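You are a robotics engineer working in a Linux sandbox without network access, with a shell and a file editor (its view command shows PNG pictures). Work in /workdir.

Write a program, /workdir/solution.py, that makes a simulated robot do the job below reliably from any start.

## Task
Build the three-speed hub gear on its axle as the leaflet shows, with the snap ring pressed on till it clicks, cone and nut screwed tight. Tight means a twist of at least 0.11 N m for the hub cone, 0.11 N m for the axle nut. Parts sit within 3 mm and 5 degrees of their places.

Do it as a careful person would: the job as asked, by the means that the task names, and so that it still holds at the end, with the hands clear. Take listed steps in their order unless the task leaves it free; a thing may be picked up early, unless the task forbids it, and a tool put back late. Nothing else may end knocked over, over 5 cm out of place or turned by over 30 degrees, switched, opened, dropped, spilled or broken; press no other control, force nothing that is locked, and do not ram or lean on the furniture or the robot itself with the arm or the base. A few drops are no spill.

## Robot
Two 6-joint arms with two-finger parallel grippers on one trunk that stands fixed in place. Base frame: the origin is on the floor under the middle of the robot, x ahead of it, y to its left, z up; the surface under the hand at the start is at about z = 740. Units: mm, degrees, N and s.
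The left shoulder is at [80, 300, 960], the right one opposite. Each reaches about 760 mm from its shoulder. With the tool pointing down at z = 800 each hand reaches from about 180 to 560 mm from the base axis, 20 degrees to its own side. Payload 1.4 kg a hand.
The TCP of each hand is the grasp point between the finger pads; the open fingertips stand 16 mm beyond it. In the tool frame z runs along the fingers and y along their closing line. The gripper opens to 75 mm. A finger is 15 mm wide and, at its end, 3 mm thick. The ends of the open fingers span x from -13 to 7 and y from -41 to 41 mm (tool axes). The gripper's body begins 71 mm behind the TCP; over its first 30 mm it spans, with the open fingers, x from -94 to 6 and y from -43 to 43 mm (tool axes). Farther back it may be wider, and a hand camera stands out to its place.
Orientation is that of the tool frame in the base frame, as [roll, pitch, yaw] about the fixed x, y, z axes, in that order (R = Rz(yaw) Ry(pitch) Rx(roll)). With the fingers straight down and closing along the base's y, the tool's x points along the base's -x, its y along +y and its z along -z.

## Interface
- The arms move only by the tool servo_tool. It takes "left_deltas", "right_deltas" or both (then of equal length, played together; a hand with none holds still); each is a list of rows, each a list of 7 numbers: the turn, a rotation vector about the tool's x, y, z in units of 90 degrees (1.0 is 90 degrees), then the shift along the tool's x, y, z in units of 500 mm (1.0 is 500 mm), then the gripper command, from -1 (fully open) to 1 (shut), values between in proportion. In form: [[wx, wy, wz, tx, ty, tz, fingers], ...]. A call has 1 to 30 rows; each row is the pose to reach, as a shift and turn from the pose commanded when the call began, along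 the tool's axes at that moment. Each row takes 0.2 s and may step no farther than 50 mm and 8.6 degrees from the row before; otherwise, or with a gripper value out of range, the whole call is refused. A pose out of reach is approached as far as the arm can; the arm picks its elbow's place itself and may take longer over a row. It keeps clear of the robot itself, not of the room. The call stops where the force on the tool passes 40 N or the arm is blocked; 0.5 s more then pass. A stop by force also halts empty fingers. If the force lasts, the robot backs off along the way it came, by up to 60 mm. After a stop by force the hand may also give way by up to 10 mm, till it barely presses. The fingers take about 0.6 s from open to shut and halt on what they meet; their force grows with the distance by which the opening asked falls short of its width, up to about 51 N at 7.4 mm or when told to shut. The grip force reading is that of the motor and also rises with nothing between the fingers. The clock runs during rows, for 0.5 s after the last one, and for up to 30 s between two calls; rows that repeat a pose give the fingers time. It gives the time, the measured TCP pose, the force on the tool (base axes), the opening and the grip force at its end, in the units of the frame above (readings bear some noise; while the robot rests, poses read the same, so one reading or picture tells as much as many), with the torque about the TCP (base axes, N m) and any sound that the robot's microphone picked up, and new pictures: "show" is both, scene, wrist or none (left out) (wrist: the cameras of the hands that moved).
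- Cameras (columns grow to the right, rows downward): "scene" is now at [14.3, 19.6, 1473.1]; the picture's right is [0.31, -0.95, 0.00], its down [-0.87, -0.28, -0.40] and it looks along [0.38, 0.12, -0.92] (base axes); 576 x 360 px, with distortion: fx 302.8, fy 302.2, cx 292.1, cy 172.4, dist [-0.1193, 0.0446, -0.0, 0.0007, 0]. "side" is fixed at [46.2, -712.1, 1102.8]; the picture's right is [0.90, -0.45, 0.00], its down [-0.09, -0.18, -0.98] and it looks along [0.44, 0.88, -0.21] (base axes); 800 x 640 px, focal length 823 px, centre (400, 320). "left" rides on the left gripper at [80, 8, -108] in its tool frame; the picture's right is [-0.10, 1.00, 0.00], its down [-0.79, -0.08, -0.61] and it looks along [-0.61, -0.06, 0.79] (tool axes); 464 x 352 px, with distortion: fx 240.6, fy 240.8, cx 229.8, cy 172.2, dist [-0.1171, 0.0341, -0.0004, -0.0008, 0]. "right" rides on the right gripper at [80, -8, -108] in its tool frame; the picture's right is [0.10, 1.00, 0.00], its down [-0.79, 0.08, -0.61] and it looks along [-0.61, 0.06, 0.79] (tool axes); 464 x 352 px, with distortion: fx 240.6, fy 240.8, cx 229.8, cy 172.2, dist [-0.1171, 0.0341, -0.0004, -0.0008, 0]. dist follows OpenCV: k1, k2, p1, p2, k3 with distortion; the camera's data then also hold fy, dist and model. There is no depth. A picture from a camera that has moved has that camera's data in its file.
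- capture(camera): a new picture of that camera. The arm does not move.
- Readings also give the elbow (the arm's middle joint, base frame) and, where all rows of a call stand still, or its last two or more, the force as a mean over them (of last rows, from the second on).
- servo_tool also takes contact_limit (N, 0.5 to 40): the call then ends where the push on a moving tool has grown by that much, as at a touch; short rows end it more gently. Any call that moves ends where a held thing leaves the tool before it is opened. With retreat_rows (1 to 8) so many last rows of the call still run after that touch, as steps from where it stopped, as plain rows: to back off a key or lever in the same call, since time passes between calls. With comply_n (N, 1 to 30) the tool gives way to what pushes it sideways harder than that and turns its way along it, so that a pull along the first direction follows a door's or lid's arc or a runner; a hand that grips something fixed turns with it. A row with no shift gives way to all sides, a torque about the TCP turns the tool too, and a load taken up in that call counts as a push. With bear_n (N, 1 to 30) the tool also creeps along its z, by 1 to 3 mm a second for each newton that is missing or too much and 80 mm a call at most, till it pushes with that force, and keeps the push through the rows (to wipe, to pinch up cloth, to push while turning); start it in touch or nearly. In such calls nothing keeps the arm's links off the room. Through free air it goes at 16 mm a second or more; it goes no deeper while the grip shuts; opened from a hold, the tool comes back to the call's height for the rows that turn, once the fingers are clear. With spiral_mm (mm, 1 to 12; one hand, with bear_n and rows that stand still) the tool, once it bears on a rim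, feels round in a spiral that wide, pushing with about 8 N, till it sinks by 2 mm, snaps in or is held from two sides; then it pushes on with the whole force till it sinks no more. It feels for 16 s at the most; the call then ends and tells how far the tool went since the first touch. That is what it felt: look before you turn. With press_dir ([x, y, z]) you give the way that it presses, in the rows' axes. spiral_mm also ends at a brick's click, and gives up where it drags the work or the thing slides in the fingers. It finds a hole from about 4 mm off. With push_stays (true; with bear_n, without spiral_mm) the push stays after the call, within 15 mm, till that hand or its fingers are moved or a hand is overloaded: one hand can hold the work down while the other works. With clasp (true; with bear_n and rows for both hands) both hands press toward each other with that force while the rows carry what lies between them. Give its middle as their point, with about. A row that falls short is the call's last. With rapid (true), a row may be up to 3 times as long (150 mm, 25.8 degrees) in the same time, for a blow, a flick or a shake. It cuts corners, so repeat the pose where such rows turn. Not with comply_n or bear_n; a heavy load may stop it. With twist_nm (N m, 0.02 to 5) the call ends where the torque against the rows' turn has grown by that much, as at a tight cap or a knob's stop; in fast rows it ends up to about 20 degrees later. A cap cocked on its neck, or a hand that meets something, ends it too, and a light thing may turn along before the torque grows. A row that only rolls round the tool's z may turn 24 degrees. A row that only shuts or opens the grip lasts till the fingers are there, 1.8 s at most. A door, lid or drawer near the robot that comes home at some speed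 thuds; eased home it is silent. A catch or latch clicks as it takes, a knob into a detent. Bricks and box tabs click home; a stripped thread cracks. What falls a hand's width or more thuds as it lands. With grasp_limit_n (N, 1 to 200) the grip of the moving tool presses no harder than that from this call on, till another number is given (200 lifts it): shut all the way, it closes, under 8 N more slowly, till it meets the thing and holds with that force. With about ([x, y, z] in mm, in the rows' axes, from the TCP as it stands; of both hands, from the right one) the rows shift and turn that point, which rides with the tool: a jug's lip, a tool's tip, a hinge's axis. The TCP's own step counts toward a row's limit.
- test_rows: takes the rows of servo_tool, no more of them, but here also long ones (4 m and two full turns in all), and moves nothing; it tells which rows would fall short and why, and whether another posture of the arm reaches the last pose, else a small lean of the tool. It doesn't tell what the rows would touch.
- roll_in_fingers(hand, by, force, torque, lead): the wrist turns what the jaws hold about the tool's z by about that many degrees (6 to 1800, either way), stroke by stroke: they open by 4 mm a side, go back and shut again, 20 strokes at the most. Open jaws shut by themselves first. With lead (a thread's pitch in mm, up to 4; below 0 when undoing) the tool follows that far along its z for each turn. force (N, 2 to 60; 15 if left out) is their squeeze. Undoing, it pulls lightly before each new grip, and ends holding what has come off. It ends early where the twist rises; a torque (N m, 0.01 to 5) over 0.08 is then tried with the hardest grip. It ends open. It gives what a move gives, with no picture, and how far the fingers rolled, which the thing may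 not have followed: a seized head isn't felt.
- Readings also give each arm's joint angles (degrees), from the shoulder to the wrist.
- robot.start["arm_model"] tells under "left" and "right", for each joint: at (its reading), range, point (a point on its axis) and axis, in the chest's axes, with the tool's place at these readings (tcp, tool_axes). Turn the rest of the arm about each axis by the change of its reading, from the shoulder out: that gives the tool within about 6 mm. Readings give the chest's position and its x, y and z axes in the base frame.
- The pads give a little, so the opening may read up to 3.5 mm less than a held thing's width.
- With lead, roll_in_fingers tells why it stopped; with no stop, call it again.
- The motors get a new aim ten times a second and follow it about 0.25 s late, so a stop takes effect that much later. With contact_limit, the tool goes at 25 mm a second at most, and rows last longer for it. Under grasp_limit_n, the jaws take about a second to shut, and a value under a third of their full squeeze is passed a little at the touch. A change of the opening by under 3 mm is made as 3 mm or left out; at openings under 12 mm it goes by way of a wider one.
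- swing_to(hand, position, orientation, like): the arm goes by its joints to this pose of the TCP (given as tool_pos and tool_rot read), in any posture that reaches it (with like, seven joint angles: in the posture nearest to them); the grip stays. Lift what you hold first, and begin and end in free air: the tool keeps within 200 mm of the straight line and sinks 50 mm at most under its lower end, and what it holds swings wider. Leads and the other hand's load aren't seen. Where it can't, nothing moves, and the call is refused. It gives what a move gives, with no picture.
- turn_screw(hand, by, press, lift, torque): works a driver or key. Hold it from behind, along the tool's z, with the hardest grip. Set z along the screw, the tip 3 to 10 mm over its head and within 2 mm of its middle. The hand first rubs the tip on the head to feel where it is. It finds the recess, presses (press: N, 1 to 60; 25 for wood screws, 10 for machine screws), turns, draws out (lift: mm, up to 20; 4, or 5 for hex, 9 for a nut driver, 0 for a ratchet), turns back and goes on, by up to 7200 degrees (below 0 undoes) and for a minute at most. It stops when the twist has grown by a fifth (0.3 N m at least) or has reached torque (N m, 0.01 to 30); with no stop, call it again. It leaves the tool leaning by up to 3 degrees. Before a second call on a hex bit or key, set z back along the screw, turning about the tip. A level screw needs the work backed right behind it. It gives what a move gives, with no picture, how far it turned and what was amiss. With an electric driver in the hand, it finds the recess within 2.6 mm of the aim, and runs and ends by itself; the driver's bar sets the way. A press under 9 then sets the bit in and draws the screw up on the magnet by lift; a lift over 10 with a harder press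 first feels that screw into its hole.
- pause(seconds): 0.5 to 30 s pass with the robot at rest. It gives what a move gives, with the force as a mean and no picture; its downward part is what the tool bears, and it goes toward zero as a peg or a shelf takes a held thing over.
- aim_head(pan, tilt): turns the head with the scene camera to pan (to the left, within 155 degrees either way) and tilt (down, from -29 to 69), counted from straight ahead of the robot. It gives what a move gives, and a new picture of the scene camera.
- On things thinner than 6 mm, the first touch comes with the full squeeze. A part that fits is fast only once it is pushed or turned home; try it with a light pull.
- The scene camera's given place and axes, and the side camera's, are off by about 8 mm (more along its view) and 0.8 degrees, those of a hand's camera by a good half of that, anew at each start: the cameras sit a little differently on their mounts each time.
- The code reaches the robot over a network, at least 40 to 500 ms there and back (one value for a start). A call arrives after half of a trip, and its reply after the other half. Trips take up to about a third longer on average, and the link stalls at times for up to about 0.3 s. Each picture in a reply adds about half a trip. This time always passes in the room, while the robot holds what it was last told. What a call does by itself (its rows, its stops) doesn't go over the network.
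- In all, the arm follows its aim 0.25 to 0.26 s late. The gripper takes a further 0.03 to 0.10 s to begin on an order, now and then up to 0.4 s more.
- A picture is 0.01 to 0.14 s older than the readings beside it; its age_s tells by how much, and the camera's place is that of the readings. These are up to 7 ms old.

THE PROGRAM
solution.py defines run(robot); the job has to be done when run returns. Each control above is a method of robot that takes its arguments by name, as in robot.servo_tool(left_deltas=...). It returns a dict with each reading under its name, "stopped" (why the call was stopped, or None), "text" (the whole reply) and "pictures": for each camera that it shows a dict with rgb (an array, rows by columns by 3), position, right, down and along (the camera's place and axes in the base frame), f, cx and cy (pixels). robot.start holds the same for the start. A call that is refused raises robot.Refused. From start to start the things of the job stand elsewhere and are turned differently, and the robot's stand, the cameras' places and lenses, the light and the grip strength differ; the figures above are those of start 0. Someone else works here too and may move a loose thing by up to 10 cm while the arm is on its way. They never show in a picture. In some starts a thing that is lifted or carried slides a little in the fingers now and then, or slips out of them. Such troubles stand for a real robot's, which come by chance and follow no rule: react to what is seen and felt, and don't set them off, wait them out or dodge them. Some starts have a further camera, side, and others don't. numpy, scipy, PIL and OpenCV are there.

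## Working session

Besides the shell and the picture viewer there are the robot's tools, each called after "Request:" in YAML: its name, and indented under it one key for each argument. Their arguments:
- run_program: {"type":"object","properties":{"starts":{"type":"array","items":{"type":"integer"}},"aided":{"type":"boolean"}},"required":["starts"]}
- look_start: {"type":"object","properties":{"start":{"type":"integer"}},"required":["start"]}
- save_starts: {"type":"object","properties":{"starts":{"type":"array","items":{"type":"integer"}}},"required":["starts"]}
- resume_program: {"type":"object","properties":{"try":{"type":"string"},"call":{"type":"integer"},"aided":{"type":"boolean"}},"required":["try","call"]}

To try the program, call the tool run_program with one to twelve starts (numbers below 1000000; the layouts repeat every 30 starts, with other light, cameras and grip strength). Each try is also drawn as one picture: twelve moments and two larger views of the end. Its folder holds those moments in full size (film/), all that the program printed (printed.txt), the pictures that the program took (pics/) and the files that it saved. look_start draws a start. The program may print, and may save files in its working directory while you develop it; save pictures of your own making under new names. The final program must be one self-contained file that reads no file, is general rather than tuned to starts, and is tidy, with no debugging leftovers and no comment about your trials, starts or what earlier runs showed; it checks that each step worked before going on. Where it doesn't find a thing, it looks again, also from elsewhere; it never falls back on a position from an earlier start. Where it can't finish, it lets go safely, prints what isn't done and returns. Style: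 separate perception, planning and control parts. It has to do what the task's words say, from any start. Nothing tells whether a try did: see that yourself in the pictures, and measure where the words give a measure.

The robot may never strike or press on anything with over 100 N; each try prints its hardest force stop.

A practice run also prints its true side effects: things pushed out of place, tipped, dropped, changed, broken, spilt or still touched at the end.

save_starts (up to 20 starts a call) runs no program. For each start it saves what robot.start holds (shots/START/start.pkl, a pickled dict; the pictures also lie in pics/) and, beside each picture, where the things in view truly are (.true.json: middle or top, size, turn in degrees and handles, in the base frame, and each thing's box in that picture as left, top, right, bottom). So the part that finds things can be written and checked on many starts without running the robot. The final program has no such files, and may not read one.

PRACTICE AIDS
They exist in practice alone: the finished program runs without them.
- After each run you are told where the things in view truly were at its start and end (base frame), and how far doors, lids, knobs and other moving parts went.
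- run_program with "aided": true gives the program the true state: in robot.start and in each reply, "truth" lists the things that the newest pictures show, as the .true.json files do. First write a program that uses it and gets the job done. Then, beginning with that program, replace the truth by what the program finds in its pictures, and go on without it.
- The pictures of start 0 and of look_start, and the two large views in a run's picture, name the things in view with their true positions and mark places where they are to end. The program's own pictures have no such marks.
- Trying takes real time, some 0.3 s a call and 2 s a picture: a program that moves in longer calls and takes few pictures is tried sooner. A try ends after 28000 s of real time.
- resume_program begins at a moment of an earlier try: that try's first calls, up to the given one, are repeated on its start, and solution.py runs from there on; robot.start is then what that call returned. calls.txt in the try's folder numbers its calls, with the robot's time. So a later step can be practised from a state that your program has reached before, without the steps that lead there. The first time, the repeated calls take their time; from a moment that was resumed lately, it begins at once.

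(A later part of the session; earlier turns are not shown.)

```bash
cd /workdir; sed -n 291,540p src/70_handling*; cat src/80_job*
```

```text
                arm.glide(tool(5, offset), 30)
                hold = self.gauge(arm, site.movable)
            self.line_up(arm, tool(0, offset), 0.7)
            arm.trace([tool(height, offset) for height in (1.5, 0.5, -0.5, -1.5, -2.5, -3.5)])
            if site.step.period == 120 and entry < AXLE_TOP and (arm.tool @ hold - tool(0) @ hold)[2, 3] > -2.7:
                arm.trace([tool(-3.5, np.add(offset, (0, 0, turn))) for turn in WIGGLE])
            reached = rot(-UP * azimuth_of(arm.goal)) @ (arm.tool @ hold - tool(0) @ hold)[:3, 3]
            note("ENTER", part.kind.name, entry, reached, arm.reply[arm.side + "_wrist_force"])
            if reached[2] < -1.2:
                try:
                    found = self.gauge(arm, site.movable)
                except Setback:
                    if reached[2] < -3:
                        return hold
                    raise
                miss = (part.pose - tool(0) @ hold)[:3, 3]
                if miss[2] < -1.5 and norm(miss[:2]) < 3:
                    return found
        raise Setback(f"the {part.kind.name} does not go in")

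    def sink(self, arm, site, height, hold):
        """Lowers the held part bit by bit to a height; gives the height at which it rests."""
        start = (arm.goal @ hold)[2, 3] - TABLE
        for goal in np.linspace(start, height, math.ceil(abs(start - height) / 8) + 1)[1:]:
            arm.glide(site.seat(yaw_of(arm.load.pose), goal) @ inv(hold), 20)
            if (arm.tool @ hold)[2, 3] - TABLE > goal + 3.5:
                break
        return (arm.tool @ hold)[2, 3] - TABLE

    def lower(self, arm, site, hold):
        """Lowers the held part through its fits on to its seat."""
        part, step = arm.load, site.step
        for entry in step.entries:
            hold = self.enter(arm, site, entry, hold)
        for _ in range(3):
            height = self.sink(arm, site, step.height - 1 - step.drop / 2, hold)
            seat = site.seat(yaw_of(part.pose))
            note("SEAT", part.kind.name, (arm.tool @ hold - seat)[:3, 3], arm.reply[arm.side + "_wrist_force"])
            if height < step.height + 2:
                part.pose = seat
                return
            hold = self.enter(arm, site, max(height, step.height + 3.5), hold)
        raise Setback(f"the {part.kind.name} does not go home")

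    @staticmethod
    def let_go(arm):
        arm.trim = np.zeros(6)
        arm.trace([arm.tool] * 2)
        arm.grip(loose_for(arm.load.kind))
        arm.load = None

    def shift(self, part, site=None):
        """Moves a part to a bare spot from which it is easier to take."""
        way = self.planner.detour(part, site)
        note("detour", part.kind.name, way.arm.side, pitch_of(way.pick), self.planner.askew(way.arm, way.pick), way.place[:3, 3], self.planner.askew(way.arm, way.place), way.opening)
        if self.take(part, way):
            self.set_down(way.arm, way.place)

    def fetch(self, step):
        """Takes a part of the step, or else moves it to where it can be taken."""
        site = self.bench.sites(step)[0]
        parts = sorted((part for part in self.bench.on_tray + self.bench.loose if part.kind is step.kind), key=lambda part: part.lying)
        if not parts:
            raise Setback(f"the {step.kind.name} was not found")
        part, way = next(((part, way) for part in parts for way in [self.planner.way(part, site)] if way), (parts[0], None))
        if way is None:
            return self.shift(part, site)
        note("way", step.kind.name, way.arm.side, pitch_of(way.pick), self.planner.askew(way.arm, way.pick), self.planner.askew(way.arm, way.place))
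        self.present(way.arm, step, hold_of(part, way.pick))
        self.take(part, way)

    def seat(self, arm, step):
        """Brings the held part to a site of the step and lets it go there."""
        part, room = arm.load, self.planner.room([arm.load])
        site = next((site for site in self.bench.sites(step) if self.planner.placing(arm, room, site, arm.hold) is not None), None)
        if site is None:
            raise Setback(f"the {step.kind.name} is held so that it cannot be seated")
        part.site = site
        hold = self.bring(arm, site)
        checkpoint(f"over{len(self.bench.built)}_{Dev.calls}", (arm, site, hold))
        arm.heard = arm.other.heard = ""
        self.lower(arm, site, hold)
        self.let_go(arm)
        self.bench.build_in(part)
        self.rise(arm, 25)
        self.secure(arm, part)

    def put_aside(self, arm):
        """Sets the held part down on a bare spot, as nearly upright as its hold allows."""
        axis = arm.hold[:3, 2]
        pitch = np.clip(math.degrees(math.atan2(-axis[0], -axis[2])), TIPPING, TIPPED)
        note("aside", pitch, axis)
        place = next(self.planner.set_downs(arm, arm.load, arm.hold, pitch), None)
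        if place is None:
            raise Setback(f"there is no room to set the {arm.load.kind.name} down")
        self.set_down(arm, place[0])

    def give_up(self, arm):
        """Opens a hand whose part has slipped out or is stuck."""
        if arm.load is not None:
            self.bench.lose(arm.load, arm.tool @ arm.hold)
            arm.load = None
        if arm.gripping:
            arm.grip(arm.opening + 10)

    def back_out(self, arm):
        """Lifts a hand straight out of whatever it was at, with its part if it still has that."""
        at_axle = norm((apply(arm.goal, FINGERTIP[0]) - self.bench.axle)[:2]) < 70
        if arm.load is not None:
            arm.grip(0)
        if arm.load is None or not arm.gripping or at_axle and 6.5 < arm.opening < width_in(arm.load.kind, arm.hold) - 3.7:
            self.give_up(arm)
        arm.trim = np.zeros(6)
        points = apply(arm.goal, FINGERTIP if arm.load is None else np.r_[FINGERTIP, apply(arm.hold, np.concatenate(arm.load.kind.shape.hulls))])
        rise = TABLE + (AXLE_TOP + 12 if at_axle else 70) - points[:, 2].min()
        try:
            if rise > 0:
                self.rise(arm, rise)
        except Setback:
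            if at_axle and not arm.fell_short:
                self.give_up(arm)
            raise

    def look_round(self):
        """Looks at the whole bench anew."""
        for arm in self.arms:
            self.retire(arm)
        views = self.sweep()
        dump(views, f"sweep{Dev.calls}.pkl")
        with contextlib.suppress(Setback):
            self.bench.follow_tray(views)
        self.bench.take_stock(views)

    def come_to(self, part):
        """Brings an open hand to just above a part on the axle, under the other hand's eye; gives that hand's arm."""
        way = next(self.planner.safe_picks(part, pitches_for(part.kind), self.planner.room([part])), None)
        if way is None:
            raise Setback(f"no hand reaches the {part.kind.name}")
        arm, tool = way.arm, raised(way.pick, 25)
        above = self.hover_over(arm, tool, TABLE + AXLE_TOP - 5 - part.pose[2, 3], way.opening)
        self.watch(arm, [above, tool], (30, part.pose[2, 3] - TABLE, AXLE_TOP + 20))
        self.background.blockers.append(part.body)
        arm.glide(tool)
        return arm

    def revisit(self, part):
        """Looks again for a part that was left on the stack, and takes hold of it if it sticks above its seat."""
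        site, step, seen = part.site, part.site.step, []
        heights = [*np.arange(step.height - step.drop, step.height + 0.1, 2), *(one for one in step.entries if one < AXLE_TOP)]
        part.pose = site.seat(yaw_of(part.pose), max(heights))
        arm = self.come_to(part)
        views = self.views(arm)
        for height in heights:
            part.pose = site.seat(yaw_of(part.pose), height)
            gauge = Gauge(self.bench, views, apply(arm.tool, FINGERTIP[0]), [part])
            gauge.measure(None, None, False)
            seen.append((gauge.riders[part].score, part.pose, inv(arm.tool) @ gauge.tool))
        score, part.pose, error = max(seen, key=lambda one: one[0])
        note("revisit", part, views, score, None, np.array([one[0] for one in seen]))
        if score < 0.4:
            self.bench.built.remove(part)
            raise Setback(f"the {part.kind.name} is not on the axle")
        if part.kind in (CONE, NUT, SNAP_RING) and part.pose[2, 3] - TABLE < step.height + 3 or part.seated:
            return self.secure(arm, part)
        tool = grasp(part, azimuth_of(arm.goal), pitch_of(arm.goal)) @ inv(error)
        self.line_up(arm, tool, 1)
        arm.trace([raised(tool, 1), tool])
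        self.grip(arm, part, arm.tool @ error)
        self.bench.built.remove(part)
        self.back_out(arm)

    def press(self, arm, part):
        """Presses on the snap ring's top with both fingertips, ever harder, till it clicks."""
        for _ in range(4):
            error = self.gauge(arm, [part])
            tool = raised(grasp(part, azimuth_of(arm.goal), pitch_of(arm.goal)), part.kind.height - GRIPS[part.kind].tip) @ inv(error)
            arm.grip(2 * SNAP_BORE + 2)
            arm.glide(raised(tool, 7))
            self.line_up(arm, tool, 1)
            for push in range(3, 31, 3):
                arm.trace([raised(tool, -1)] * 3, push)
                note("push", push, (arm.tool - tool)[:3, 3], arm.reply[arm.side + "_wrist_force"])
                if arm.clicked:
                    break
            arm.trace([raised(tool, height) for height in (0, 2, 8, 15)], (push / 2, 0, 0, 0))
            if arm.clicked:
                return
        raise Setback("the snap ring does not click")

    def wring(self, arm, part, tools):
        """Shuts the fingers on a threaded part, turns it through the tool poses and lets go; tells whether it resisted."""
        arm.grip(0, grasp_limit_n=60)
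        if not -3.6 < arm.opening - GRIPS[part.kind].width < 3.2:
            raise Setback(f"the fingers missed the {part.kind.name}")
        try:
            arm.trace(tools, 3, twist_nm=TWIST)
            resisted = False
        except Setback:
            resisted = True
        note("wrung", resisted, wrap(azimuth_of(arm.tool) - azimuth_of(tools[0])), arm.opening)
        part.pose = upright(part.pose[:3, 3], azimuth_of(arm.tool))
        arm.trace([arm.tool] * 2)
        arm.grip(wide_for(part.kind))
        return resisted

    def screw(self, part, seat):
        """Turns a part down its thread, stroke by stroke, till it is tight at the height of its seat."""
        arm, pitch, low, high = self.planner.stroke(self.planner.by_nearness(), part, 65, [120, 90, 60])
        tool = functools.partial(self.planner.on_axle, part, pitch=pitch)
        note("screw", arm.side, pitch, low, high)
        self.hover_over(arm, tool(high), 30, wide_for(part.kind))
        self.watch(arm, [tool(azimuth) for azimuth in np.linspace(low, high, 5)] + [tool((low + high) / 2)], (30, seat, AXLE_TOP + 10))
        self.background.blockers.append(part.body)
        arm.glide(tool(high), 30)
        resisted = 0
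        for stroke in range(round(4500 / (high - low))):
            start = high - (high + 3 - yaw_of(part.pose)) % 60 + 3 if part.kind is NUT else high
            arm.trace([raised(tool(azimuth), 1) for azimuth in arc(azimuth_of(arm.goal), start)] + [tool(start)] * 2)
            if stroke % 4 == 0 or resisted == 2:
                self.gauge(arm, [part])
            if resisted == 2 and part.pose[2, 3] - TABLE < seat + 1.5:
                return arm
            resisted = min(2, resisted + 1) * self.wring(arm, part, [tool(azimuth) for azimuth in arc(start, low, 3 if resisted else 7)])
        raise Setback(f"the {part.kind.name} does not screw down")

    def secure(self, arm, part):
        """Presses or screws home the part that was just let go, if it needs that, and makes sure that it sits right."""
        step = part.site.step
        if part.kind in (CONE, NUT):
            arm = self.screw(part, step.height - step.drop)
        else:
            if part.kind is SNAP_RING and not any(one.clicked for one in self.arms):
                self.press(arm, part)
            part.pose = part.site.seat(yaw_of(part.pose), step.height - step.drop)
            self.gauge(arm, [*part.carriers[::-1], part])
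            if not part.seated:
                raise Setback(f"the {part.kind.name} does not sit right")
        part.secured = True
        self.bench.true_up()
        self.rise(arm, max(0, AXLE_TOP - 5 - step.height) + 25 * (part.kind in (CONE, NUT)), 100)
        checkpoint(f"built{len(self.bench.built) - 1}")
# ---------------------------------------------------------------------------
# Control: the job
# ---------------------------------------------------------------------------

class Job:
    """Works through the leaflet, and gets over setbacks on the way."""

    def __init__(self, hands):
        self.hands = hands
        self.failures = self.shifts = 0

    @property
    def holder(self):
        return next((arm for arm in self.hands.arms if arm.load is not None), None)

    def done(self, step):
        bench = self.hands.bench
        return bench is not None and sum(part.secured for part in bench.built if part.kind is step.kind) == PARTS_LIST[step.kind]

    def advance(self, step):
        """Does the next thing that the step needs."""
        hands, newest = self.hands, self.hands.bench.built[-1]
        if self.holder and self.holder.load.kind is not step.kind:
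            hands.put_aside(self.holder)
        elif self.holder:
            hands.seat(self.holder, step)
        elif newest.kind is step.kind and not newest.secured:
            hands.revisit(newest)
        elif step is LEAFLET[0] and hands.bench.missing and hands.sweeps < 3:
            hands.look_round()
        elif step is LEAFLET[0] and self.shifts < 4 and (part := hands.planner.endangered()):
            self.shifts += 1
            hands.shift(part)
        else:
            hands.fetch(step)

    def recover(self):
        """Frees the hands; sets down a part that keeps failing, and looks for those that are missing."""
        for arm in sorted(self.hands.arms, key=lambda arm: arm.load is None):
            self.hands.back_out(arm)
        if self.holder:
            if self.failures % 2 == 0:
                self.hands.put_aside(self.holder)
        elif self.hands.bench.missing or self.failures % 3 == 0:
            self.hands.look_round()

    def carry_out(self, step):
        upset, fitted = False, -1
        for _ in range(60):
            if self.done(step):
                return
            if fitted < (secured := sum(part.secured for part in self.hands.bench.built)):
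                fitted, self.failures = secured, 0
            try:
                if upset:
                    self.recover()
                    checkpoint(f"recovered{Dev.calls}")
                upset = False
                self.advance(step)
            except Setback as setback:
                note("SETBACK", str(setback))
                checkpoint(f"setback{Dev.calls}")
                upset, self.failures = True, self.failures + 1
                if self.failures > 7:
                    break
        raise Setback(f"the {step.kind.name} could not be fitted")

    def begin(self):
        for _ in range(3):
            try:
                return self.hands.get_acquainted()
            except Setback as setback:
                note("SETBACK", str(setback))
        raise Setback("the fixture or the tray was not found")

    def clear_away(self):
        """Sets down what a hand still holds, and draws both hands back."""
        for _ in range(4 * (self.hands.bench is not None)):
            with contextlib.suppress(Setback):
                for arm in self.hands.arms:
                    self.hands.back_out(arm)
                if self.holder:
                    self.hands.put_aside(self.holder)
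                for arm in self.hands.arms:
                    self.hands.retire(arm)
                return


def run(robot):
    job = Job(Hands(robot))
    try:
        job.begin()
        for step in LEAFLET:
            job.carry_out(step)
    except Setback as setback:
        print(f"Stopped: {setback}.")
    job.clear_away()
    left = [step.kind.name for step in LEAFLET if not job.done(step)]
    print(f"Not fitted: {', '.join(left)}." if left else "The hub gear is built.")
```

```bash
cd /workdir; cat src/48_survey*
```

```text
class Part:
    """A part on the bench. While it is at its place on the tray, home is its pose there; it is doubted once it was missed."""

    def __init__(self, kind, pose, home=None):
        self.kind, self.pose, self.home = kind, pose, home
        self.carrier = self.site = None
        self.doubted = self.secured = False

    @property
    def middle(self):
        return apply(self.pose, UP * self.kind.height / 2)

    @property
    def body(self):
        return self.kind.shape, self.pose

    @property
    def carriers(self):
        return [] if self.carrier is None else [self.carrier, *self.carrier.carriers]

    @property
    def seated(self):
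        step = self.site.step
        return abs(self.pose[2, 3] - TABLE - step.height + step.drop) < 1.6 and tilt_of(self.pose) < 4.5

    @property
    def lying(self):
        return bool(tilt_of(self.pose) > 45)


def laid(kind, spot, azimuth):
    """The pose of a part that lies on a spot with its top toward the azimuth."""
    return upright(spot, azimuth + 90) @ frame(UP * LYING[kind], rot((90, 0, 0))) @ frame(-UP * kind.height / 2)


def settled(kind, pose):
    """The pose in which a part comes to rest that is let go on the bench."""
    spot = np.r_[apply(pose, UP * kind.height / 2)[:2], TABLE]
    return upright(spot, yaw_of(pose)) if tilt_of(pose) < 45 else laid(kind, spot, heading(pose[:3, 2]))


def resting_poses(kind, spot):
    """The ways in which a part may rest on a spot."""
    poses = [upright(spot, yaw) for yaw in np.arange(0, kind.period if kind.period and not kind.marks else 1, 7 if kind.flat else 22.5)]
    return poses + [laid(kind, spot, azimuth) for azimuth in np.arange(0, 180, 22.5) if kind in LYING]


def colour_match(colour, contrast):
    """How well (0 to 1) the mean tints of a patch suit a colour."""
    red, blue, light = contrast
    margins = {BRASS: [-0.22 - blue], BLUE: [blue - red - 0.2],
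               DARK: [-0.3 - light, 0.24 - blue + red, blue + 0.2], SILVER: [light + 0.45, 0.24 - blue + red, blue + 0.15]}
    return float(np.clip(0.65 + 4 * min(margins[colour]), 0.1, 1))


class Backdrop:
    """A view in which the bench, the bare tray and the fixture's base count as background."""

    def __init__(self, view, fixture, tray, known):
        self.view = view
        self.foreign = np.clip(2.2 * stands_out(view.contrast) - 0.8, 0, 1)
        self.free = view.clear & ~silhouette(view, [*known, (FIXTURE_FITTINGS, fixture), (TRAY_FITTINGS, tray)], 3)
        for base, scale in ((TRAY, tray), (0.25, 0.5, 1.1)), ((FIXTURE_BASE, fixture), (0.3, 0.3, 1.4)):
            cover = silhouette(view, [base], 1) & self.free
            if cover.sum() > 100:
                usual = np.median(view.contrast[cover], axis=0)
                unlike = np.clip(2 * np.linalg.norm((view.contrast - usual) / scale, axis=2) - 1, 0, 1)
                self.foreign = np.where(cover, np.minimum(unlike, self.foreign), self.foreign)
                self.free &= ~cover | (cv2.erode(np.uint8(cover), np.ones((5, 5))) > 0) | (view.contrast[..., 2] < -0.8)
        self.gain = np.float32((2 * self.foreign - 1) * self.free)

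    def shows(self, point, free=None):
        pixel = self.view.project(point)[0]
        return (self.view.inside(pixel, 8) and sample(np.uint8(self.free if free is None else free) * 255, pixel + ngon(4, 6)[None]).mean() > 110
                and not PEDESTAL.hides(point[None], self.view.pose[:3, 3], 5)[0])

    def covers(self, kind, pose, shifts):
        """For each shift in pixels, how much (about 1 at best) of a foreign patch a part covers, less the plain ground."""
        pixels = np.argwhere(silhouette(self.view, [(kind.shape, pose)]))[:, ::-1]
        if not len(pixels) or kind.colour == SILVER:
            return np.zeros(len(shifts))
        area = 2 * kind.radius * max(kind.height, 1.3 * kind.radius) * self.view.scale(pose) ** 2
        return sample(self.gain, pixels[::1 + len(pixels) // 200] + shifts[:, None]).mean(1) * len(pixels) / area

    def match(self, kind, pose, doubt, others=(), step=1.5):
        """The pose slid along its level, by doubt at most, to where the edges and the colours suit it best, and its merit."""
        shifts, full = pixel_grid(doubt * self.view.scale(pose), step), 0.25 * kind.edge_count * min(1, self.view.scale(pose))
        merit = merits(self.view, kind.shape, pose, shifts, others, full) + 0.12 + COVER * self.covers(kind, pose, shifts)
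        return slid(self.view, pose, shifts[merit.argmax()]), merit.max()

    def likeness(self, kind, pose):
        """How well (0 to 1) a part explains the patch that it covers."""
        left, top = np.maximum(self.view.project(pose[:3, 3])[0].astype(int) - 110, 0)
        window = np.s_[top:top + 220, left:left + 220]
        inside = np.float32(silhouette(self.view, [(kind.shape, pose)])[window])
        near = (cv2.dilate(inside, np.ones((7, 7))) > 0) & self.free[window]
        if (inside * near).sum() < max(4, 0.5 * inside.sum()):
            return 0.0
        seen, expected = self.foreign[window][near], cv2.GaussianBlur(inside, (0, 0), 0.7)[near]
        missing = np.maximum(expected - seen, 0).sum() * (0.25 if kind.colour == SILVER else 1)
        shared = np.minimum(seen, expected)
        overlap = shared.sum() / (seen.sum() + missing + 1e-6)
        tint = shared ** 3 @ self.view.contrast[window][near] / ((shared ** 3).sum() + 1e-6)
        return overlap ** 2 * colour_match(kind.colour, tint)

    def patches(self):
        """The small foreign patches: their middle pixels, their widths as angles, and their tints."""
        for pixels in blobs((self.foreign > 0.6) & self.free, 7):
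            ground = self.view.on_level(pixels, TABLE)
            ahead = ground.mean(0) - self.view.pose[:3, 3]
            depth, width = np.ptp(ground @ rot(UP * heading(ahead)), axis=0)[:2]
            if width < 90 and depth < 150 and norm(ahead) < 640:
                yield pixels.mean(0), width / norm(ahead), self.view.contrast[pixels[:, 1], pixels[:, 0]].mean(0)


COVER = 0.5


def seek_resting(kind, poses, backdrops, doubt, others=(), step=1.5):
    """Slides each of the poses into place in each view; gives the places and merits of the one that suits best."""
    return max(([one.match(kind, pose, doubt, others, step) for one in backdrops] for pose in poses), key=lambda found: sum(merit for _, merit in found))


def support(spot, fixture, tray):
    """The height of what a part on the spot would stand on."""
    for shape, pose, height in (TRAY, tray, 20), (TRAY, tray, 16), (TRAY, tray, 10), (FIXTURE_BASE, fixture, 7.25):
        point = np.r_[apply(inv(pose), spot)[:2], height - 0.5]
        if shape.hides(point[None], point + 100 * UP + 1e-3, 0)[0]:
            return TABLE + height
    return TABLE


def spots(kind, patches, fixture, tray):
    """Where patches of a kind's size and colour lie on the bench."""
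    seeds = []
    for view, (pixel, angle, tint) in patches:
        level = support(view.on_level(pixel, TABLE + 9 + kind.shows_at)[0], fixture, tray)
        spot = view.on_level(pixel, level + kind.shows_at)[0]
        distance = norm(spot - view.pose[:3, 3])
        if -5 - 0.3 * kind.radius < angle * distance / 2 - kind.radius < 6 and colour_match(kind.colour, tint) > 0.25:
            seeds.append([*spot[:2], level, 1 / distance])
    seeds = np.reshape(seeds, (-1, 4))
    while len(seeds):
        close = np.linalg.norm(seeds[:, None, :2] - seeds[:, :2], axis=2) < 9 + 0.4 * kind.radius
        members = close[np.argmax(close @ seeds[:, 3])]
        yield np.median(seeds[members, :3], axis=0)
        seeds = seeds[~members]


def identify(kind, spot, backdrops):
    """How well a part of the kind, resting near the spot, suits the nearest views, and that part."""
    backdrops = sorted(backdrops, key=lambda one: norm(one.view.pose[:3, 3] - spot))
    near = list(itertools.islice((one for one in backdrops if one.shows(spot + kind.shows_at * UP)), 4))
    if not near:
        return 0.0, None
    scores, places = [], []
    for one, (start, _) in zip(near, seek_resting(kind, resting_poses(kind, spot), near, 6 + 0.2 * kind.radius, step=1)):
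        one.view.slack = 0.01
        found = fit(kind.shape, start, spread((2, 2, 0.1), (0.1, 0.1, 8), start), [one.view], reaches=(2, 2))
        scores.append(one.likeness(kind, found.pose) * found.score)
        places.append(found.pose[:3, 3])
    pose = frame(np.average(places, 0, np.square(scores) + 1e-9), start[:3, :3])
    return sum(sorted(scores)[-3:]) / (min(3, len(scores)) + 0.3), Part(kind, pose)


def scour(kind, backdrops, tray, known):
    """The part on the tray whose edges show best, with its score: for those that take on the wood's colour."""
    best, steps, others = (0.0, None), np.arange(-13.1, 14, 1.75), [(TRAY, tray), *known]
    offsets, pedestals = np.array(list(itertools.product(steps, steps, [0]))), cKDTree([pose[:2, 3] for one, pose in ON_TRAY if one.flat])
    for middle in itertools.product(range(-62, 80, 28), range(-112, 113, 28)):
        cells = offsets + (*middle, 16 if middle[0] < -48 else 10)
        from_edges = np.min([82 - np.abs(cells[:, 0]), 120 - np.abs(cells[:, 1]), np.abs(np.abs(cells[:, 0] + 62) - 14)], axis=0)
        free = (from_edges > 7 * (kind is PIN)) & (pedestals.query(cells[:, :2])[0] > 8 + kind.radius / 2)
        cells = apply(tray, cells)
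        spot = cells.mean(0)
        backdrops = sorted(backdrops, key=lambda one: norm(one.view.pose[:3, 3] - spot))
        near = list(itertools.islice((one.view for one in backdrops if one.shows(spot, one.view.clear)), 4))
        for pose in resting_poses(kind, spot)[kind is PIN:] * (len(near) > 1):
            full = 0.3 * len(kind.shape.edges(np.array([200, 0, 200]))[0])
            merit = free * sum(merits(view, kind.shape, pose, view.project(cells) - view.project(spot), others, full) for view in near)
            best = max(best, (merit.max() / (len(near) + 0.5) * (0.5 if kind is PIN else 0.8), Part(kind, shifted(pose, cells[merit.argmax()] - spot))), key=lambda one: one[0])
    return best


def within_reach(point):
    return min(norm(point[:2] - (60, side)) for side in (300, -300)) < 720 and abs(point[1]) < 680


def find_parts(views, kinds, fixture, tray, known):
    """Guesses at where parts of the kinds are, each with its score."""
    backdrops = [Backdrop(view, fixture, tray, known) for view in views]
    patches = [(one.view, patch) for one in backdrops for patch in one.patches()]
    guesses = [identify(kind, spot, backdrops) for kind in kinds for spot in spots(kind, patches, fixture, tray) if within_reach(spot)]
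    guesses += [scour(kind, backdrops, tray, known) for kind in kinds if kind in (PIN, RACE)]
    return [(score * np.interp(norm((part.pose - fixture)[:2, 3]), (460, 560), (1, 0.3)), part) for score, part in guesses if part]


def choose_parts(guesses, wanted):
    """The likeliest guesses that do not overlap, as many of each kind as are wanted."""
    chosen = []
    for score, part in sorted(guesses, key=lambda guess: -guess[0]):
        if (sum(other.kind is part.kind for other in chosen) < wanted[part.kind] and
                all(norm((part.middle - other.middle)[:2]) > 0.7 * (part.kind.radius + other.kind.radius) for other in chosen)):
            note("stock", part.kind.name, score, part.middle, part.lying, yaw_of(part.pose))
            chosen.append(part)
            yield score, part


def find_clutter(views, known):
    """Points on the outside of whatever else stands on the bench, and the cells that lie well within the bare bench."""
    foreign = [(stands_out(view.contrast) > 0.5) & ~silhouette(view, known, 5) for view in views]
    votes, seen = Grid.votes(views, foreign, TABLE)
    bench = cv2.morphologyEx(np.uint8(seen - votes > 0.7 * seen + 0.4), cv2.MORPH_OPEN, np.ones((7, 7)))
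    standing = cv2.fillConvexPoly(np.zeros_like(bench), cv2.convexHull(cv2.findNonZero(bench)), 1)
    standing = cv2.erode(standing, np.ones((7, 7)), borderValue=0) & np.uint8(votes > 0.9)
    points = []
    for z in np.arange(TABLE + 4, TABLE + 260, 10):
        votes, seen = Grid.votes(views, foreign, z) if z < TABLE + 160 else (votes, seen)
        above = cv2.morphologyEx(standing & np.uint8(seen - votes < 0.6 + 0.1 * seen), cv2.MORPH_OPEN, np.ones((2, 2)))
        outside = (standing > cv2.erode(above, np.ones((3, 3)))) & (z > TABLE + 4)
        points.append(np.c_[Grid.CELLS[outside], np.full(outside.sum(), z)])
        standing = above
    return np.concatenate(points), Grid.CELLS[::7, ::7][cv2.erode(bench, np.ones((21, 21)))[::7, ::7] > 0]


class Bench:
    """What is known of the things on the bench."""

    def __init__(self, calibration):
        self.calibration = calibration
        self.fixture, self.tray = calibration.places[FIXTURE], calibration.places[TRAY]
        self.on_tray = [Part(kind, self.tray @ pose, pose) for kind, pose in ON_TRAY]
        self.loose, self.built = [], [Part(AXLE, self.fixture)]
        self.clutter, self.bare, self.sought_in_vain = np.zeros((0, 3)), np.zeros((0, 2)), []

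    @property
    def axle(self):
        return self.fixture[:3, 3]

    def bodies(self, without=()):
        return [(TRAY, self.tray)] + [part.body for part in self.on_tray + self.loose + self.built if part not in without]

    def riders(self, carrier):
        """The parts that turn with a part on the axle."""
        return [part for part in self.built if carrier in part.carriers]

    def move(self, part, pose):
        motion = pose @ inv(part.pose)
        for one in part, *self.riders(part):
            one.pose = motion @ one.pose

    def sites(self, step):
        """The places of a step that are still empty."""
        sites = [Site(step, carrier, offset) for carrier in self.built if carrier.kind is step.carrier for offset in step.offsets]
        return [site for site in sites if all(norm((part.pose - site.seat())[:2, 3]) > 8 for part in self.built if part.kind is step.kind)]

    def build_in(self, part):
        site = part.site
        part.carrier = site.carrier if site.step.eccentric or site.step.period else None
        self.built.append(part)

    def true_up(self):
        """Sets the parts that sit in holes or slots exactly into them, so that errors do not add up."""
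        for part in self.built[1:]:
            if part.site.step.eccentric:
                part.pose = part.site.seat(yaw_of(part.pose))

    @property
    def missing(self):
        """The parts of which it is not known where they are."""
        return PARTS_LIST - collections.Counter(part.kind for part in self.on_tray + self.loose + self.built if not part.doubted)

    def tray_shape(self, spacing):
        return loaded_tray([(part.kind, part.home) for part in self.on_tray], spacing)

    def follow_tray(self, views):
        """Finds the tray anew, should it have been moved."""
        tray = find_tray(views, self.tray_shape(2.5))
        if norm(untwist(inv(self.tray) @ tray) * (1, 1, 1, 0, 0, 2)) > 6:
            self.tray = tray
            for part in self.on_tray:
                part.doubted = False
        for part in self.on_tray:
            part.pose = self.tray @ part.home

    def levels_under(self, part):
        """The heights of what lies under a part and close beside it."""
        offsets = np.r_[ngon(part.kind.radius + 4, 8), [(0, 0)]]
        return {support(part.middle + (*offset, 0), self.fixture, self.tray) for offset in offsets}

    def holds_up(self, points):
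        """Whether the tray or the fixture keeps any of the points from getting down to its place."""
        return any(support(point, self.fixture, self.tray) > point[2] + 0.5 for point in points)

    def vacant(self, spot, part):
        """Whether no other loose part stands on the spot."""
        return all(norm((one.middle - spot)[:2]) > one.kind.radius + 5 for one in self.loose if one is not part)

    def may_lean(self, part):
        return part.kind.flat and part.home is None and len(self.levels_under(part)) > 1

    def lose(self, part, pose):
        """Takes a guess at where a part has come down that slipped from the fingers at about this pose."""
        if part.site and norm((pose - part.site.seat())[:2, 3]) < 8:
            part.pose = part.site.seat(yaw_of(part.pose))
            return self.build_in(part)
        if part.site or norm((pose - part.pose)[:2, 3]) > 20:
            part.pose = settled(part.kind, pose)
        part.doubted = True
        self.loose.append(part)

    def misses(self, part):
        """How often such a part was sought there in vain."""
        return sum(kind is part.kind and norm((middle - part.middle)[:2]) < 10 for kind, middle in self.sought_in_vain)

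    def take_stock(self, views):
        """Finds the missing parts, and the clutter. A part that was missed once or twice may yet be where it was."""
        wanted, missed = self.missing, [part for part in self.on_tray + self.loose if part.doubted]
        self.on_tray, self.loose = ([part for part in parts if not part.doubted] for parts in (self.on_tray, self.loose))
        self.sought_in_vain += [(part.kind, part.middle) for part in missed]
        found = find_parts(views, wanted, self.fixture, self.tray, [part.body for part in self.on_tray + self.loose + self.built[1:]])
        guesses = [(score * 0.6 ** self.misses(part), part) for score, part in found if score > 0.07 and self.misses(part) < 5]
        guesses += [(0.1 * 0.6 ** self.misses(part), Part(part.kind, part.pose)) for part in missed if self.misses(part) < 3]
        for score, part in choose_parts(guesses, wanted):
            if score > 0.2:
                self.clutter = self.clutter[np.linalg.norm((self.clutter - part.middle)[:, :2], axis=1) > part.kind.radius + 20]
            home = next((one.home for one in missed if one.kind is part.kind and norm((one.middle - part.middle)[:2]) < 10), None)
            if home is None or part.lying or self.misses(part) > 1:
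                self.loose.append(part)
            else:
                self.on_tray.append(Part(part.kind, self.tray @ home, home))
        self.find_clutter(views)

    def find_clutter(self, views):
        """Adds what else the views show on the bench to the clutter."""
        clutter, self.bare = find_clutter(views, self.bodies())
        self.clutter = np.unique(np.r_[self.clutter, clutter], axis=0)
```

```bash
cd /workdir; cat src/49_gauging* src/47_finding* src/42_colour*
```

```text
# ---------------------------------------------------------------------------
# Perception: gauging parts at the axle with both hands' cameras
# ---------------------------------------------------------------------------

def in_fingers(hold, kind):
    """Covariance of a held part's pose: it may slide and swing between the pads, but hardly across them."""
    narrow = kind.radius < 8
    return spread((0.7, 0.2 if narrow else 0.6, 0.7), (0.5, 2, 0.5) if narrow else 2, hold, apply(inv(hold), FINGERTIP[0]))


def joined(bodies, origin, spacing=1.5):
    """One shape, in the frame origin, of upright bodies."""
    return functools.reduce(lambda shape, body: shape.join(body[0], inv(origin) @ body[1]), bodies, Shape(spacing))


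def likeliest(shape, poses, views, others, penalties=0.0):
    """The one of the poses at which the shape's edges best suit the views."""
    full = 0.4 * len(shape.edges(np.array([200, 0, 0]))[0])
    merit = [sum(merits(view, shape, pose, np.zeros((1, 2)), others, full)[0] for view in views) for pose in poses]
    return poses[np.argmax(np.subtract(merit, penalties))]


class Gauge:
    """What a view by the working hand and one by the watching hand show of the stack on the axle."""

    def __init__(self, bench, views, focus, free=()):
        """The free parts of the stack are measured anew; the hands' errors are taken about the focus."""
        self.bench, self.views, self.hand, self.free, self.load = bench, views, views[0].own, free, None
        self.errors = {hand.body: Freedom(frame(focus), spread(2, 0.35)) for hand in (views[0].own, views[0].other)}
        self.fingers = Rider(*views[1].blockers[1], self.errors[self.hand.body], screens=False)
        axle, *stack = bench.built
        self.groups = collections.defaultdict(list)
        for part in stack:
            rest = next((one for one in stack if not {one, *one.carriers} & set(free)), None)
            self.groups[next((one for one in (part, *part.carriers) if one in free), rest)].append(part)
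        play = Freedom(axle.pose, spread((0.4, 0.4, 0.01), 0.01))
        self.riders = {axle: Rider(joined([axle.body], axle.pose), axle.pose)}
        for part, members in self.groups.items():
            freedoms = self.riders[part.carrier].freedoms if part.carrier in free else (play,)
            if part in free:
                freedoms += (Freedom(part.pose, spread(0.25, (1.2, 1.2, 1)) if part.carrier in free else spread(0.5, (0.7, 0.7, 4))),)
            self.riders[part] = Rider(joined([one.body for one in members], part.pose, 1.0 if part in free else 1.5), part.pose, *freedoms)

    @property
    def tool(self):
        return self.errors[self.hand.body].motion @ self.hand.body.tool(self.hand.posture)

    def others(self, *parts):
        return [(rider.shape, rider.pose) for part, rider in self.riders.items() if part not in parts]

    def register(self, load=None, hold=None):
        """Finds the hands' errors from the stack and the working fingers alone."""
        cover = [] if load is None else [Rider(Shape().solid(np.concatenate(load.kind.shape.hulls)), self.tool @ hold)]
        stack = joined([part.body for part in self.bench.built], self.bench.fixture, 2)
        for view in self.views:
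            shift = match(view.update(), stack, self.bench.fixture, 7, [(one.shape, one.pose) for one in cover], 1, 0.001)[0]
            error = self.errors[view.own.body]
            error.x[:3] = -view.pose[:3, :2] @ shift * norm(self.bench.axle + 80 * UP - view.pose[:3, 3]) / view.focal[0]
        cover = [Rider(one.shape, self.tool @ hold) for one in cover]
        adjust(self.views, self.errors, [*self.riders.values(), self.fingers, *cover], (3, 3, 2, 2))

    def find_held(self, kind, hold, known):
        """Seeks a part that may have slid or swung between the pads, which is less likely once its hold is known."""
        (own, watcher), at, others = self.views, self.tool @ hold, self.others()
        pinch, closing = apply(self.tool, FINGERTIP.mean(0)), self.tool[:3, 1]
        sight_line = unit(apply(at, UP * kind.height / 2) - own.pose[:3, 3])
        across, slides = np.cross(sight_line, closing), np.arange(-10, 11) * 0.6
        poses, penalties = [], []
        wide = kind.radius > 20
        for swing in np.outer((-1, 1), (3, 6, 10, 14, 18, 23, 28, 34, 41, 50) if wide else (7, 15, 25, 38, 55, 75)).ravel().tolist() + [0]:
            pose = turned(at, closing * swing, pinch)
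            shifts = own.project(pinch + np.outer(slides, across)) - own.project(pinch)
            slide = slides[np.argmax(merits(own, kind.shape, pose, shifts, others) - (slides / 16) ** 2)]
            for depth in slides[::1 if abs(swing) < 8 else 2 if abs(swing) < 20 else 3]:
                poses.append(shifted(pose, slide * across + depth * sight_line))
                moved = slide ** 2 + depth ** 2
                penalties.append(moved / 16 ** 2 + known * min(0.15, moved / 30) + (0.04 if wide else 0.11) * min(30, abs(swing)) ** 0.3)
        gains = (watcher.novelty - 0.5) * ~silhouette(watcher, watcher.blockers[1:])
        gains *= (norm(pinch - watcher.pose[:3, 3]) / watcher.focal[0]) ** 2 / (kind.radius * kind.height + 30)
        covers = [gains[silhouette(watcher, [(kind.shape, pose)])].sum() for pose in poses]
        finalists = [likeliest(kind.shape, poses[first:], self.views, others, np.subtract(penalties, covers)[first:]) for first in (-len(slides), 0)]
        if finalists[0] is not finalists[1]:
            scores = [fit(kind.shape, pose, spread(0.7, 2), self.views, others, (2, 2)).score for pose in finalists]
            return inv(self.tool) @ finalists[int(scores[1] > scores[0] - 0.1)]
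        return inv(self.tool) @ finalists[0]

    def add_held(self, part, hold):
        error = self.errors[self.hand.body]
        start = inv(error.motion) @ self.tool @ hold
        self.groups[part] = [part]
        self.riders[part] = Rider(part.kind.shape, start, error, Freedom(start, in_fingers(hold, part.kind)))

    def find_turn(self, carrier, span):
        """Finds how far a free part has spun on the axle, by what it carries or else by its marks."""
        pose, riders = self.riders[carrier].pose, self.bench.riders(carrier)
        others = self.others(carrier, *riders)
        if len(riders) * carrier.kind.period >= 180:
            turns = np.arange(-span, span + 1, 2.5)
            found = likeliest(joined([part.body for part in riders], carrier.pose, 1.0), [pose @ upright((0, 0, 0), turn) for turn in turns],
                              self.views, [*others, (carrier.kind.shape, pose)], 0.001 * np.abs(turns))
        else:
            found = by_marks(carrier.kind, pose, self.views, others, span)
        freedom = self.riders[carrier].freedoms[-1]
        for rider in self.riders.values():
            if freedom in rider.freedoms:
                rider.start = turned(rider.start, UP * wrap(yaw_of(found) - yaw_of(pose)), freedom.pose[:3, 3])

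    def measure(self, load, hold, known):
        """Fits everything to the views; where they agree, the parts take their measured poses."""
        self.load = load
        self.register(load, hold)
        if load is not None:
            self.add_held(load, self.find_held(load.kind, hold, known))
        if self.free and self.free[0].kind.marks:
            self.find_turn(self.free[0], 10 if known else 50)
        adjust(self.views, self.errors, [*self.riders.values(), self.fingers], (3, 2, 2))
        newest = load or self.free[-1]
        good = all(rider.score > (0.35 if part is newest else 0.22) or rider.samples < 15 for part, rider in self.riders.items())
        if good:
            self.accept()
        return good

    def accept(self):
        for part, members in self.groups.items():
            pose = self.riders[part].pose
            if part.kind.marks and part in (*self.free, self.load) and not self.bench.riders(part):
                pose = by_marks(part.kind, pose, self.views, self.others(part), 8)
            motion = pose @ inv(part.pose)
            for one in members:
                one.pose = motion @ one.pose


class Approach:
    """Follows a part at rest through the views of a hand that closes in on it; the hand may be off by some millimetres."""

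    def __init__(self, bench, part, view):
        self.bench, self.part, self.level = bench, part, part.pose[2, 3]
        self.views, self.trays, self.may_lean = [], [], bench.may_lean(part)
        self.add(view)

    def add(self, view):
        """Takes in a view. Over the tray, the earlier views are moved so that they see the tray where this one does."""
        for earlier in self.views:
            earlier.slack = 0.8
        view.attention = np.float32(view.clear)
        if self.part.home is not None:
            shape, guess = self.bench.tray_shape(1.5), (self.trays or [self.bench.tray])[-1]
            tray = max((sight(view, shape, guess, doubt) for doubt in (3, 8)[:1 if self.trays else 2]), key=lambda found: found.score).pose
            for earlier in self.views:
                earlier.pose, earlier.slack = tray @ inv(guess) @ earlier.pose, 0.8
            self.trays.append(tray)
        view.slack = 0.05
        self.views.append(view)

    def backdrops(self):
        bench = self.bench
        known = [one.body for one in bench.on_tray + bench.loose + bench.built[1:] if one is not self.part]
        return [Backdrop(view, bench.fixture, bench.tray, known) for view in self.views]

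    def guesses(self):
        """Poses to start from, how far off they may be, and the bodies that may hide the part."""
        part, kind, others = self.part, self.part.kind, self.bench.bodies([self.part])[self.may_lean:]
        if self.trays:
            rest = [(one.kind.shape, self.trays[-1] @ one.home) for one in self.bench.on_tray if one is not part]
            return [self.trays[-1] @ part.home], (1, 1, 0.7), [(TRAY, self.trays[-1]), *rest]
        if len(self.views) > 2:
            return [part.pose], (2, 2, 1.5), others
        turns = np.arange(0, 180, 12) if part.lying else np.arange(0, kind.period if kind.period and not kind.marks else 1, 7 if kind.flat else 12)
        if self.may_lean:
            tilts, levels = [0 * UP] + [14 * direction(azimuth) for azimuth in range(0, 360, 45)], self.bench.levels_under(part)
            poses = [frame(part.pose[:3, 3], rot(tilt) @ rot(UP * (yaw_of(part.pose) + turn))) for turn in turns for tilt in tilts]
            return [start for level in np.arange(min(levels), max(levels) + 4, 4)
                    for start in self.seek([raised(pose, level - pose[2, 3]) for pose in poses], 12, others)], (10, 10, 5), others
        return self.seek([turned(part.pose, UP * turn, part.middle) for turn in turns], 10, others), (10, 10, 1.5), others

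    def seek(self, poses, doubt, others):
        """The likeliest of some poses, and the same end for end where that tells."""
        kind = self.part.kind
        places, merit = zip(*seek_resting(kind, poses, self.backdrops, doubt, others))
        pose = np.average(places, 0, np.maximum(merit, 0.01) ** 4)
        return [pose] + [turned(pose, UP * 180, apply(pose, UP * kind.height / 2))] * bool(kind is PAWL and tilt_of(pose) > 45)

    def nearby(self, others):
        """Poses to start from for a part that may have toppled or been nudged."""
        kind, bench = self.part.kind, self.bench
        spots = [self.part.middle + (x, y, 0) for x, y in itertools.product(range(-20, 21, 10), repeat=2)]
        spots = [(*spot[:2], support(spot, bench.fixture, bench.tray)) for spot in spots if bench.vacant(spot, self.part)]
        poses = [pose for spot in spots for pose in resting_poses(kind, spot)]
        groups = [[pose for pose in poses if (tilt_of(pose) > 45) == lying] for lying in (False, True)]
        return [start for group in groups if group for start in self.seek(group, 7, others)]

    def keyed(self, pose, others):
        """The pose turned as the part's marks or lugs show."""
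        kind = self.part.kind
        if kind is SPROCKET and not self.trays:
            lugs = yaw_of(by_marks(kind, pose, self.views[:2], others, marks=LUGS))
            return min((pose @ upright((0, 0, 0), teeth * kind.period) for teeth in range(13)), key=lambda one: abs(wrap(yaw_of(one) - lugs, 120)))
        return by_marks(kind, pose, self.views[:2], others) if kind.marks else pose

    def best_fit(self, starts, doubt, others, level=None):
        """The best of the fits from some poses, which are held to the level if that is given."""
        tilt, fits = 8 if self.may_lean else 0.4, []
        for start in starts:
            expected = start if level is None else raised(start, level - start[2, 3])
            fits.append(fit(self.part.kind.shape, expected, spread(doubt, (tilt, tilt, 8), start), self.views, others, start=start))
        return max(fits, key=lambda found: found.score)

    def locate(self, view):
        """Fits the part to the views so far; gives the score."""
        self.add(view)
        (starts, doubt, others), on_level = self.guesses(), not (self.trays or self.may_lean)
        found = self.best_fit(starts, doubt, others, self.level if on_level else None)
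        if found.score < 0.6 and on_level and len(self.views) == 2 and (starts := self.nearby(others)):
            other = self.best_fit(starts, (4, 4, 0.5), others)
            note("nearby", found.score, other.score, other.samples, tilt_of(other.pose))
            if other.score > max(0.5, found.score + 0.1):
                found, self.level = other, other.pose[2, 3]
        if found.score > 0.4:
            self.part.pose = self.keyed(found.pose, others)
        note("locate", self.part, self.views, found.score, found.pose)
        return found.score
# ---------------------------------------------------------------------------
# Perception: finding things on the bench
# ---------------------------------------------------------------------------

def enclosing(points):
    """Middle, length, width and heading of the least rectangle round points on the bench."""
    middle, (length, width), yaw = cv2.minAreaRect(points[:, :2].astype(np.float32))
    return (np.r_[middle, TABLE], length, width, yaw) if length > width else (np.r_[middle, TABLE], width, length, yaw + 90)


def sight(view, shape, pose, doubt, others=()):
    """Fits a large shape to one view whose camera may be off by doubt millimetres at the shape."""
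    points = view.edges(shape, pose, others)[0]
    if doubt > 2 and len(points):
        middle = points.mean(0)
        distance = norm(apply(pose, middle) - view.pose[:3, 3])
        pose = slid(view, pose, match(view, shape, pose, doubt * view.focal[0] / distance, others)[0], middle)
    view.slack = 0.01
    reaches = (6, 5, 4, 3, 2, 2) if doubt > 2 else (3, 2, 2)
    return fit(shape, pose, spread(doubt, doubt / 4), [view], others, reaches)


def is_steel_blue(contrast):
    return (contrast[..., 1] > 0.13) & (contrast[..., 1] > contrast[..., 0] + 0.03) & (contrast[..., 2] < -0.15)


def is_wood(contrast):
    return (contrast[..., 0] > 0.25) & (contrast[..., 1] < 0.05)


def find_fixture(views):
    """The view and the fit that show best the fixture on which most views agree."""
    found = []
    for view in views:
        for pixels in blobs(is_steel_blue(view.contrast) & view.clear, 300):
            middle, length, width, yaw = enclosing(view.on_level(pixels[::5], TABLE + 7))
            if 70 < length < 145 and 45 < width < 115:
                guesses = [upright(middle, yaw + turn) for turn in range(0, 180, 10)]
                guess = max(guesses, key=lambda pose: match(view, FIXTURE, pose, 12, step=3)[1])
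                found.append((view, sight(view, FIXTURE, guess, 12)))
    merits = np.array([max(0, one.score - 0.6) * one.samples for _, one in found])
    if not merits.any():
        raise Setback("the axle was not found")
    places = np.array([one.pose[:2, 3] for _, one in found])
    agreed = (np.linalg.norm(places[:, None] - places, axis=2) < 60) @ merits
    return found[np.argmax(merits * (agreed > 0.6 * agreed.max()))]


class Grid:
    """Cells that cover the bench within the arms' reach."""

    STEP = 4.0
    CELLS = np.stack(np.meshgrid(np.arange(60, 860, STEP), np.arange(-760, 760, STEP), indexing="ij"), -1)

    @classmethod
    def votes(cls, views, masks, z):
        """For each cell at the level z, how many views have it in their mask, and how many see it at all."""
        coarse = cv2.resize(cls.CELLS, None, fx=0.2, fy=0.2, interpolation=cv2.INTER_AREA)
        points = np.c_[coarse.reshape(-1, 2), np.full(coarse.size // 2, z)]
        counts = np.zeros((*cls.CELLS.shape[:2], 2))
        for view, mask in zip(views, masks):
            seen = apply(inv(view.pose), points)
            pixels = np.where(seen[:, 2:] > 0.45 * np.linalg.norm(seen, axis=1)[:, None], view.pixels(seen), -1e4)
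            pixels = cv2.resize(pixels.reshape(coarse.shape), cls.CELLS.shape[1::-1])
            both = np.dstack([mask & view.clear, view.clear]).astype(np.float32)
            counts += sample(both, pixels) * view.inside(pixels)[..., None]
        return counts[..., 0], counts[..., 1]

    @classmethod
    def points(cls, pixels):
        return cls.CELLS[pixels[:, 1], pixels[:, 0]]


def find_tray(views, shape):
    """The pose of the wooden tray that holds this job's flat parts."""
    wood, seen = Grid.votes(views, [is_wood(view.contrast) for view in views], TABLE + 10)
    best, pose = 0.0, None
    for cells in blobs(cv2.morphologyEx(np.uint8(wood > 0.5 * seen + 0.3), cv2.MORPH_OPEN, np.ones((5, 5))), 1200):
        middle, length, width, yaw = enclosing(Grid.points(cells))
        if length < 330 and width < 260:
            near = sorted(views, key=lambda view: -len(view.edges(TRAY, upright(middle, yaw + 90))[0]))[:4]
            for guess in upright(middle, yaw + 90), upright(middle, yaw - 90):
                for one in (sight(view, shape, guess, 15) for view in near):
                    if one.score * one.samples > best and one.score > 0.3:
                        best, pose = one.score * one.samples, upright((*one.pose[:2, 3], TABLE), yaw_of(one.pose))
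    if pose is None:
        raise Setback("the tray was not found")
    return pose


def calibrate_on(calibration, views, landmark, shape, doubts, least):
    """Adds the sightings of a landmark to the calibration, view by view."""
    left = list(views)
    for doubt in doubts:
        for view in list(left):
            place = calibration.places[landmark]
            if len(view.update().edges(shape, place)[0]) > 120:
                found = sight(view, shape, place, doubt)
                if found.score > least and found.samples > 100:
                    calibration.add(view, landmark, found)
                    calibration.solve(2, settled=doubt < 10)
                    left.remove(view)
    for view in views:
        view.update()


def calibrate(bodies, views):
    """Finds the fixture and the tray, and with them the arms' errors."""
    calibration, tray = Calibration(bodies), loaded_tray()
    first, found = find_fixture(views)
    calibration.add(first, FIXTURE, found)
    calibration.solve(settled=False)
    calibrate_on(calibration, [view for view in views if view is not first], FIXTURE, FIXTURE, (40, 25), 0.62)
    calibration.places[TRAY] = find_tray([view.update() for view in views], tray)
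    calibrate_on(calibration, views, TRAY, tray, (12,), 0.45)
    for landmark, shape, least in (FIXTURE, FIXTURE, 0.6), (TRAY, tray, 0.45):
        calibration.sightings = [one for one in calibration.sightings if one.landmark is not landmark]
        calibrate_on(calibration, views, landmark, shape, (5,), least)
    return calibration


def refine(calibration, views):
    """Adds views from close by to the calibration."""
    for view in views:
        view.attention = np.float32(view.clear)
    for landmark, shape, least in (FIXTURE, FIXTURE, 0.55), (TRAY, loaded_tray(), 0.5):
        before = list(calibration.sightings)
        for doubts in (10, 5), (3,):
            calibration.sightings = list(before)
            calibrate_on(calibration, views, landmark, shape, doubts, least)


def tints(rgb):
    """Log ratios of red and of blue to green, and the log of green."""
    logs = np.log(cv2.GaussianBlur(rgb.astype(np.float32), (0, 0), 0.8) + 8)
    return np.dstack([logs[..., 0] - logs[..., 1], logs[..., 2] - logs[..., 1], logs[..., 1]])


def contrast_to_bench(rgb):
    """The tints of a picture less those of the green bench round about."""
    tint = tints(rgb)
    green = (tint[..., :2].max(2) < -0.02) & (tint[..., :2].sum(2) < -0.17) & (tint[..., 2] > 4.3)
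    if green.sum() < 500:
        return tint - np.float32([-0.2, -0.17, 4.95])
    usual = np.median(tint[green], axis=0)
    plain = (np.abs(tint - usual) < (0.09, 0.09, 0.6)).all(2).astype(np.float32)[..., None]
    small = cv2.resize(np.dstack([tint * plain, plain]), None, fx=0.125, fy=0.125, interpolation=cv2.INTER_AREA)
    small = cv2.GaussianBlur(small, (0, 0), 2.5) + np.r_[usual, 1].astype(np.float32) * 0.002
    return tint - cv2.resize(small[..., :3] / small[..., 3:], rgb.shape[1::-1])


def stands_out(contrast):
    """How surely (0 to 1) each pixel shows something other than the bench."""
    hue = np.hypot(contrast[..., 0], contrast[..., 1])
    return np.clip(np.maximum(hue / 0.26, np.abs(contrast[..., 2] + 0.1) / 0.8), 0, 1)


def silhouette(view, things, grow=0):
    """Mask of the pixels that the shapes cover."""
    mask = np.zeros(view.rgb.shape[:2], np.uint8)
    for shape, pose in things:
        for corners in shape.hulls:
            seen = apply(inv(view.pose) @ pose, corners)
            seen = seen[(seen[:, 2] > 5) & (np.abs(seen[:, :2]).max(1) < 2.5 * seen[:, 2])]
            if len(seen) > 2:
                cv2.fillConvexPoly(mask, cv2.convexHull((view.pixels(seen) * 16).round().astype(np.int32)), 1, shift=4)
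    return cv2.dilate(mask, np.ones((2 * grow + 1,) * 2, np.uint8)) > 0


def blobs(mask, least):
    """The pixels of each patch of a mask."""
    count, labels, stats, _ = cv2.connectedComponentsWithStats(mask.astype(np.uint8))
    for label in range(1, count):
        left, top, width, height, area = stats[label]
        if area >= least:
            yield np.argwhere(labels[top:top + height, left:left + width] == label)[:, ::-1] + (left, top)
```

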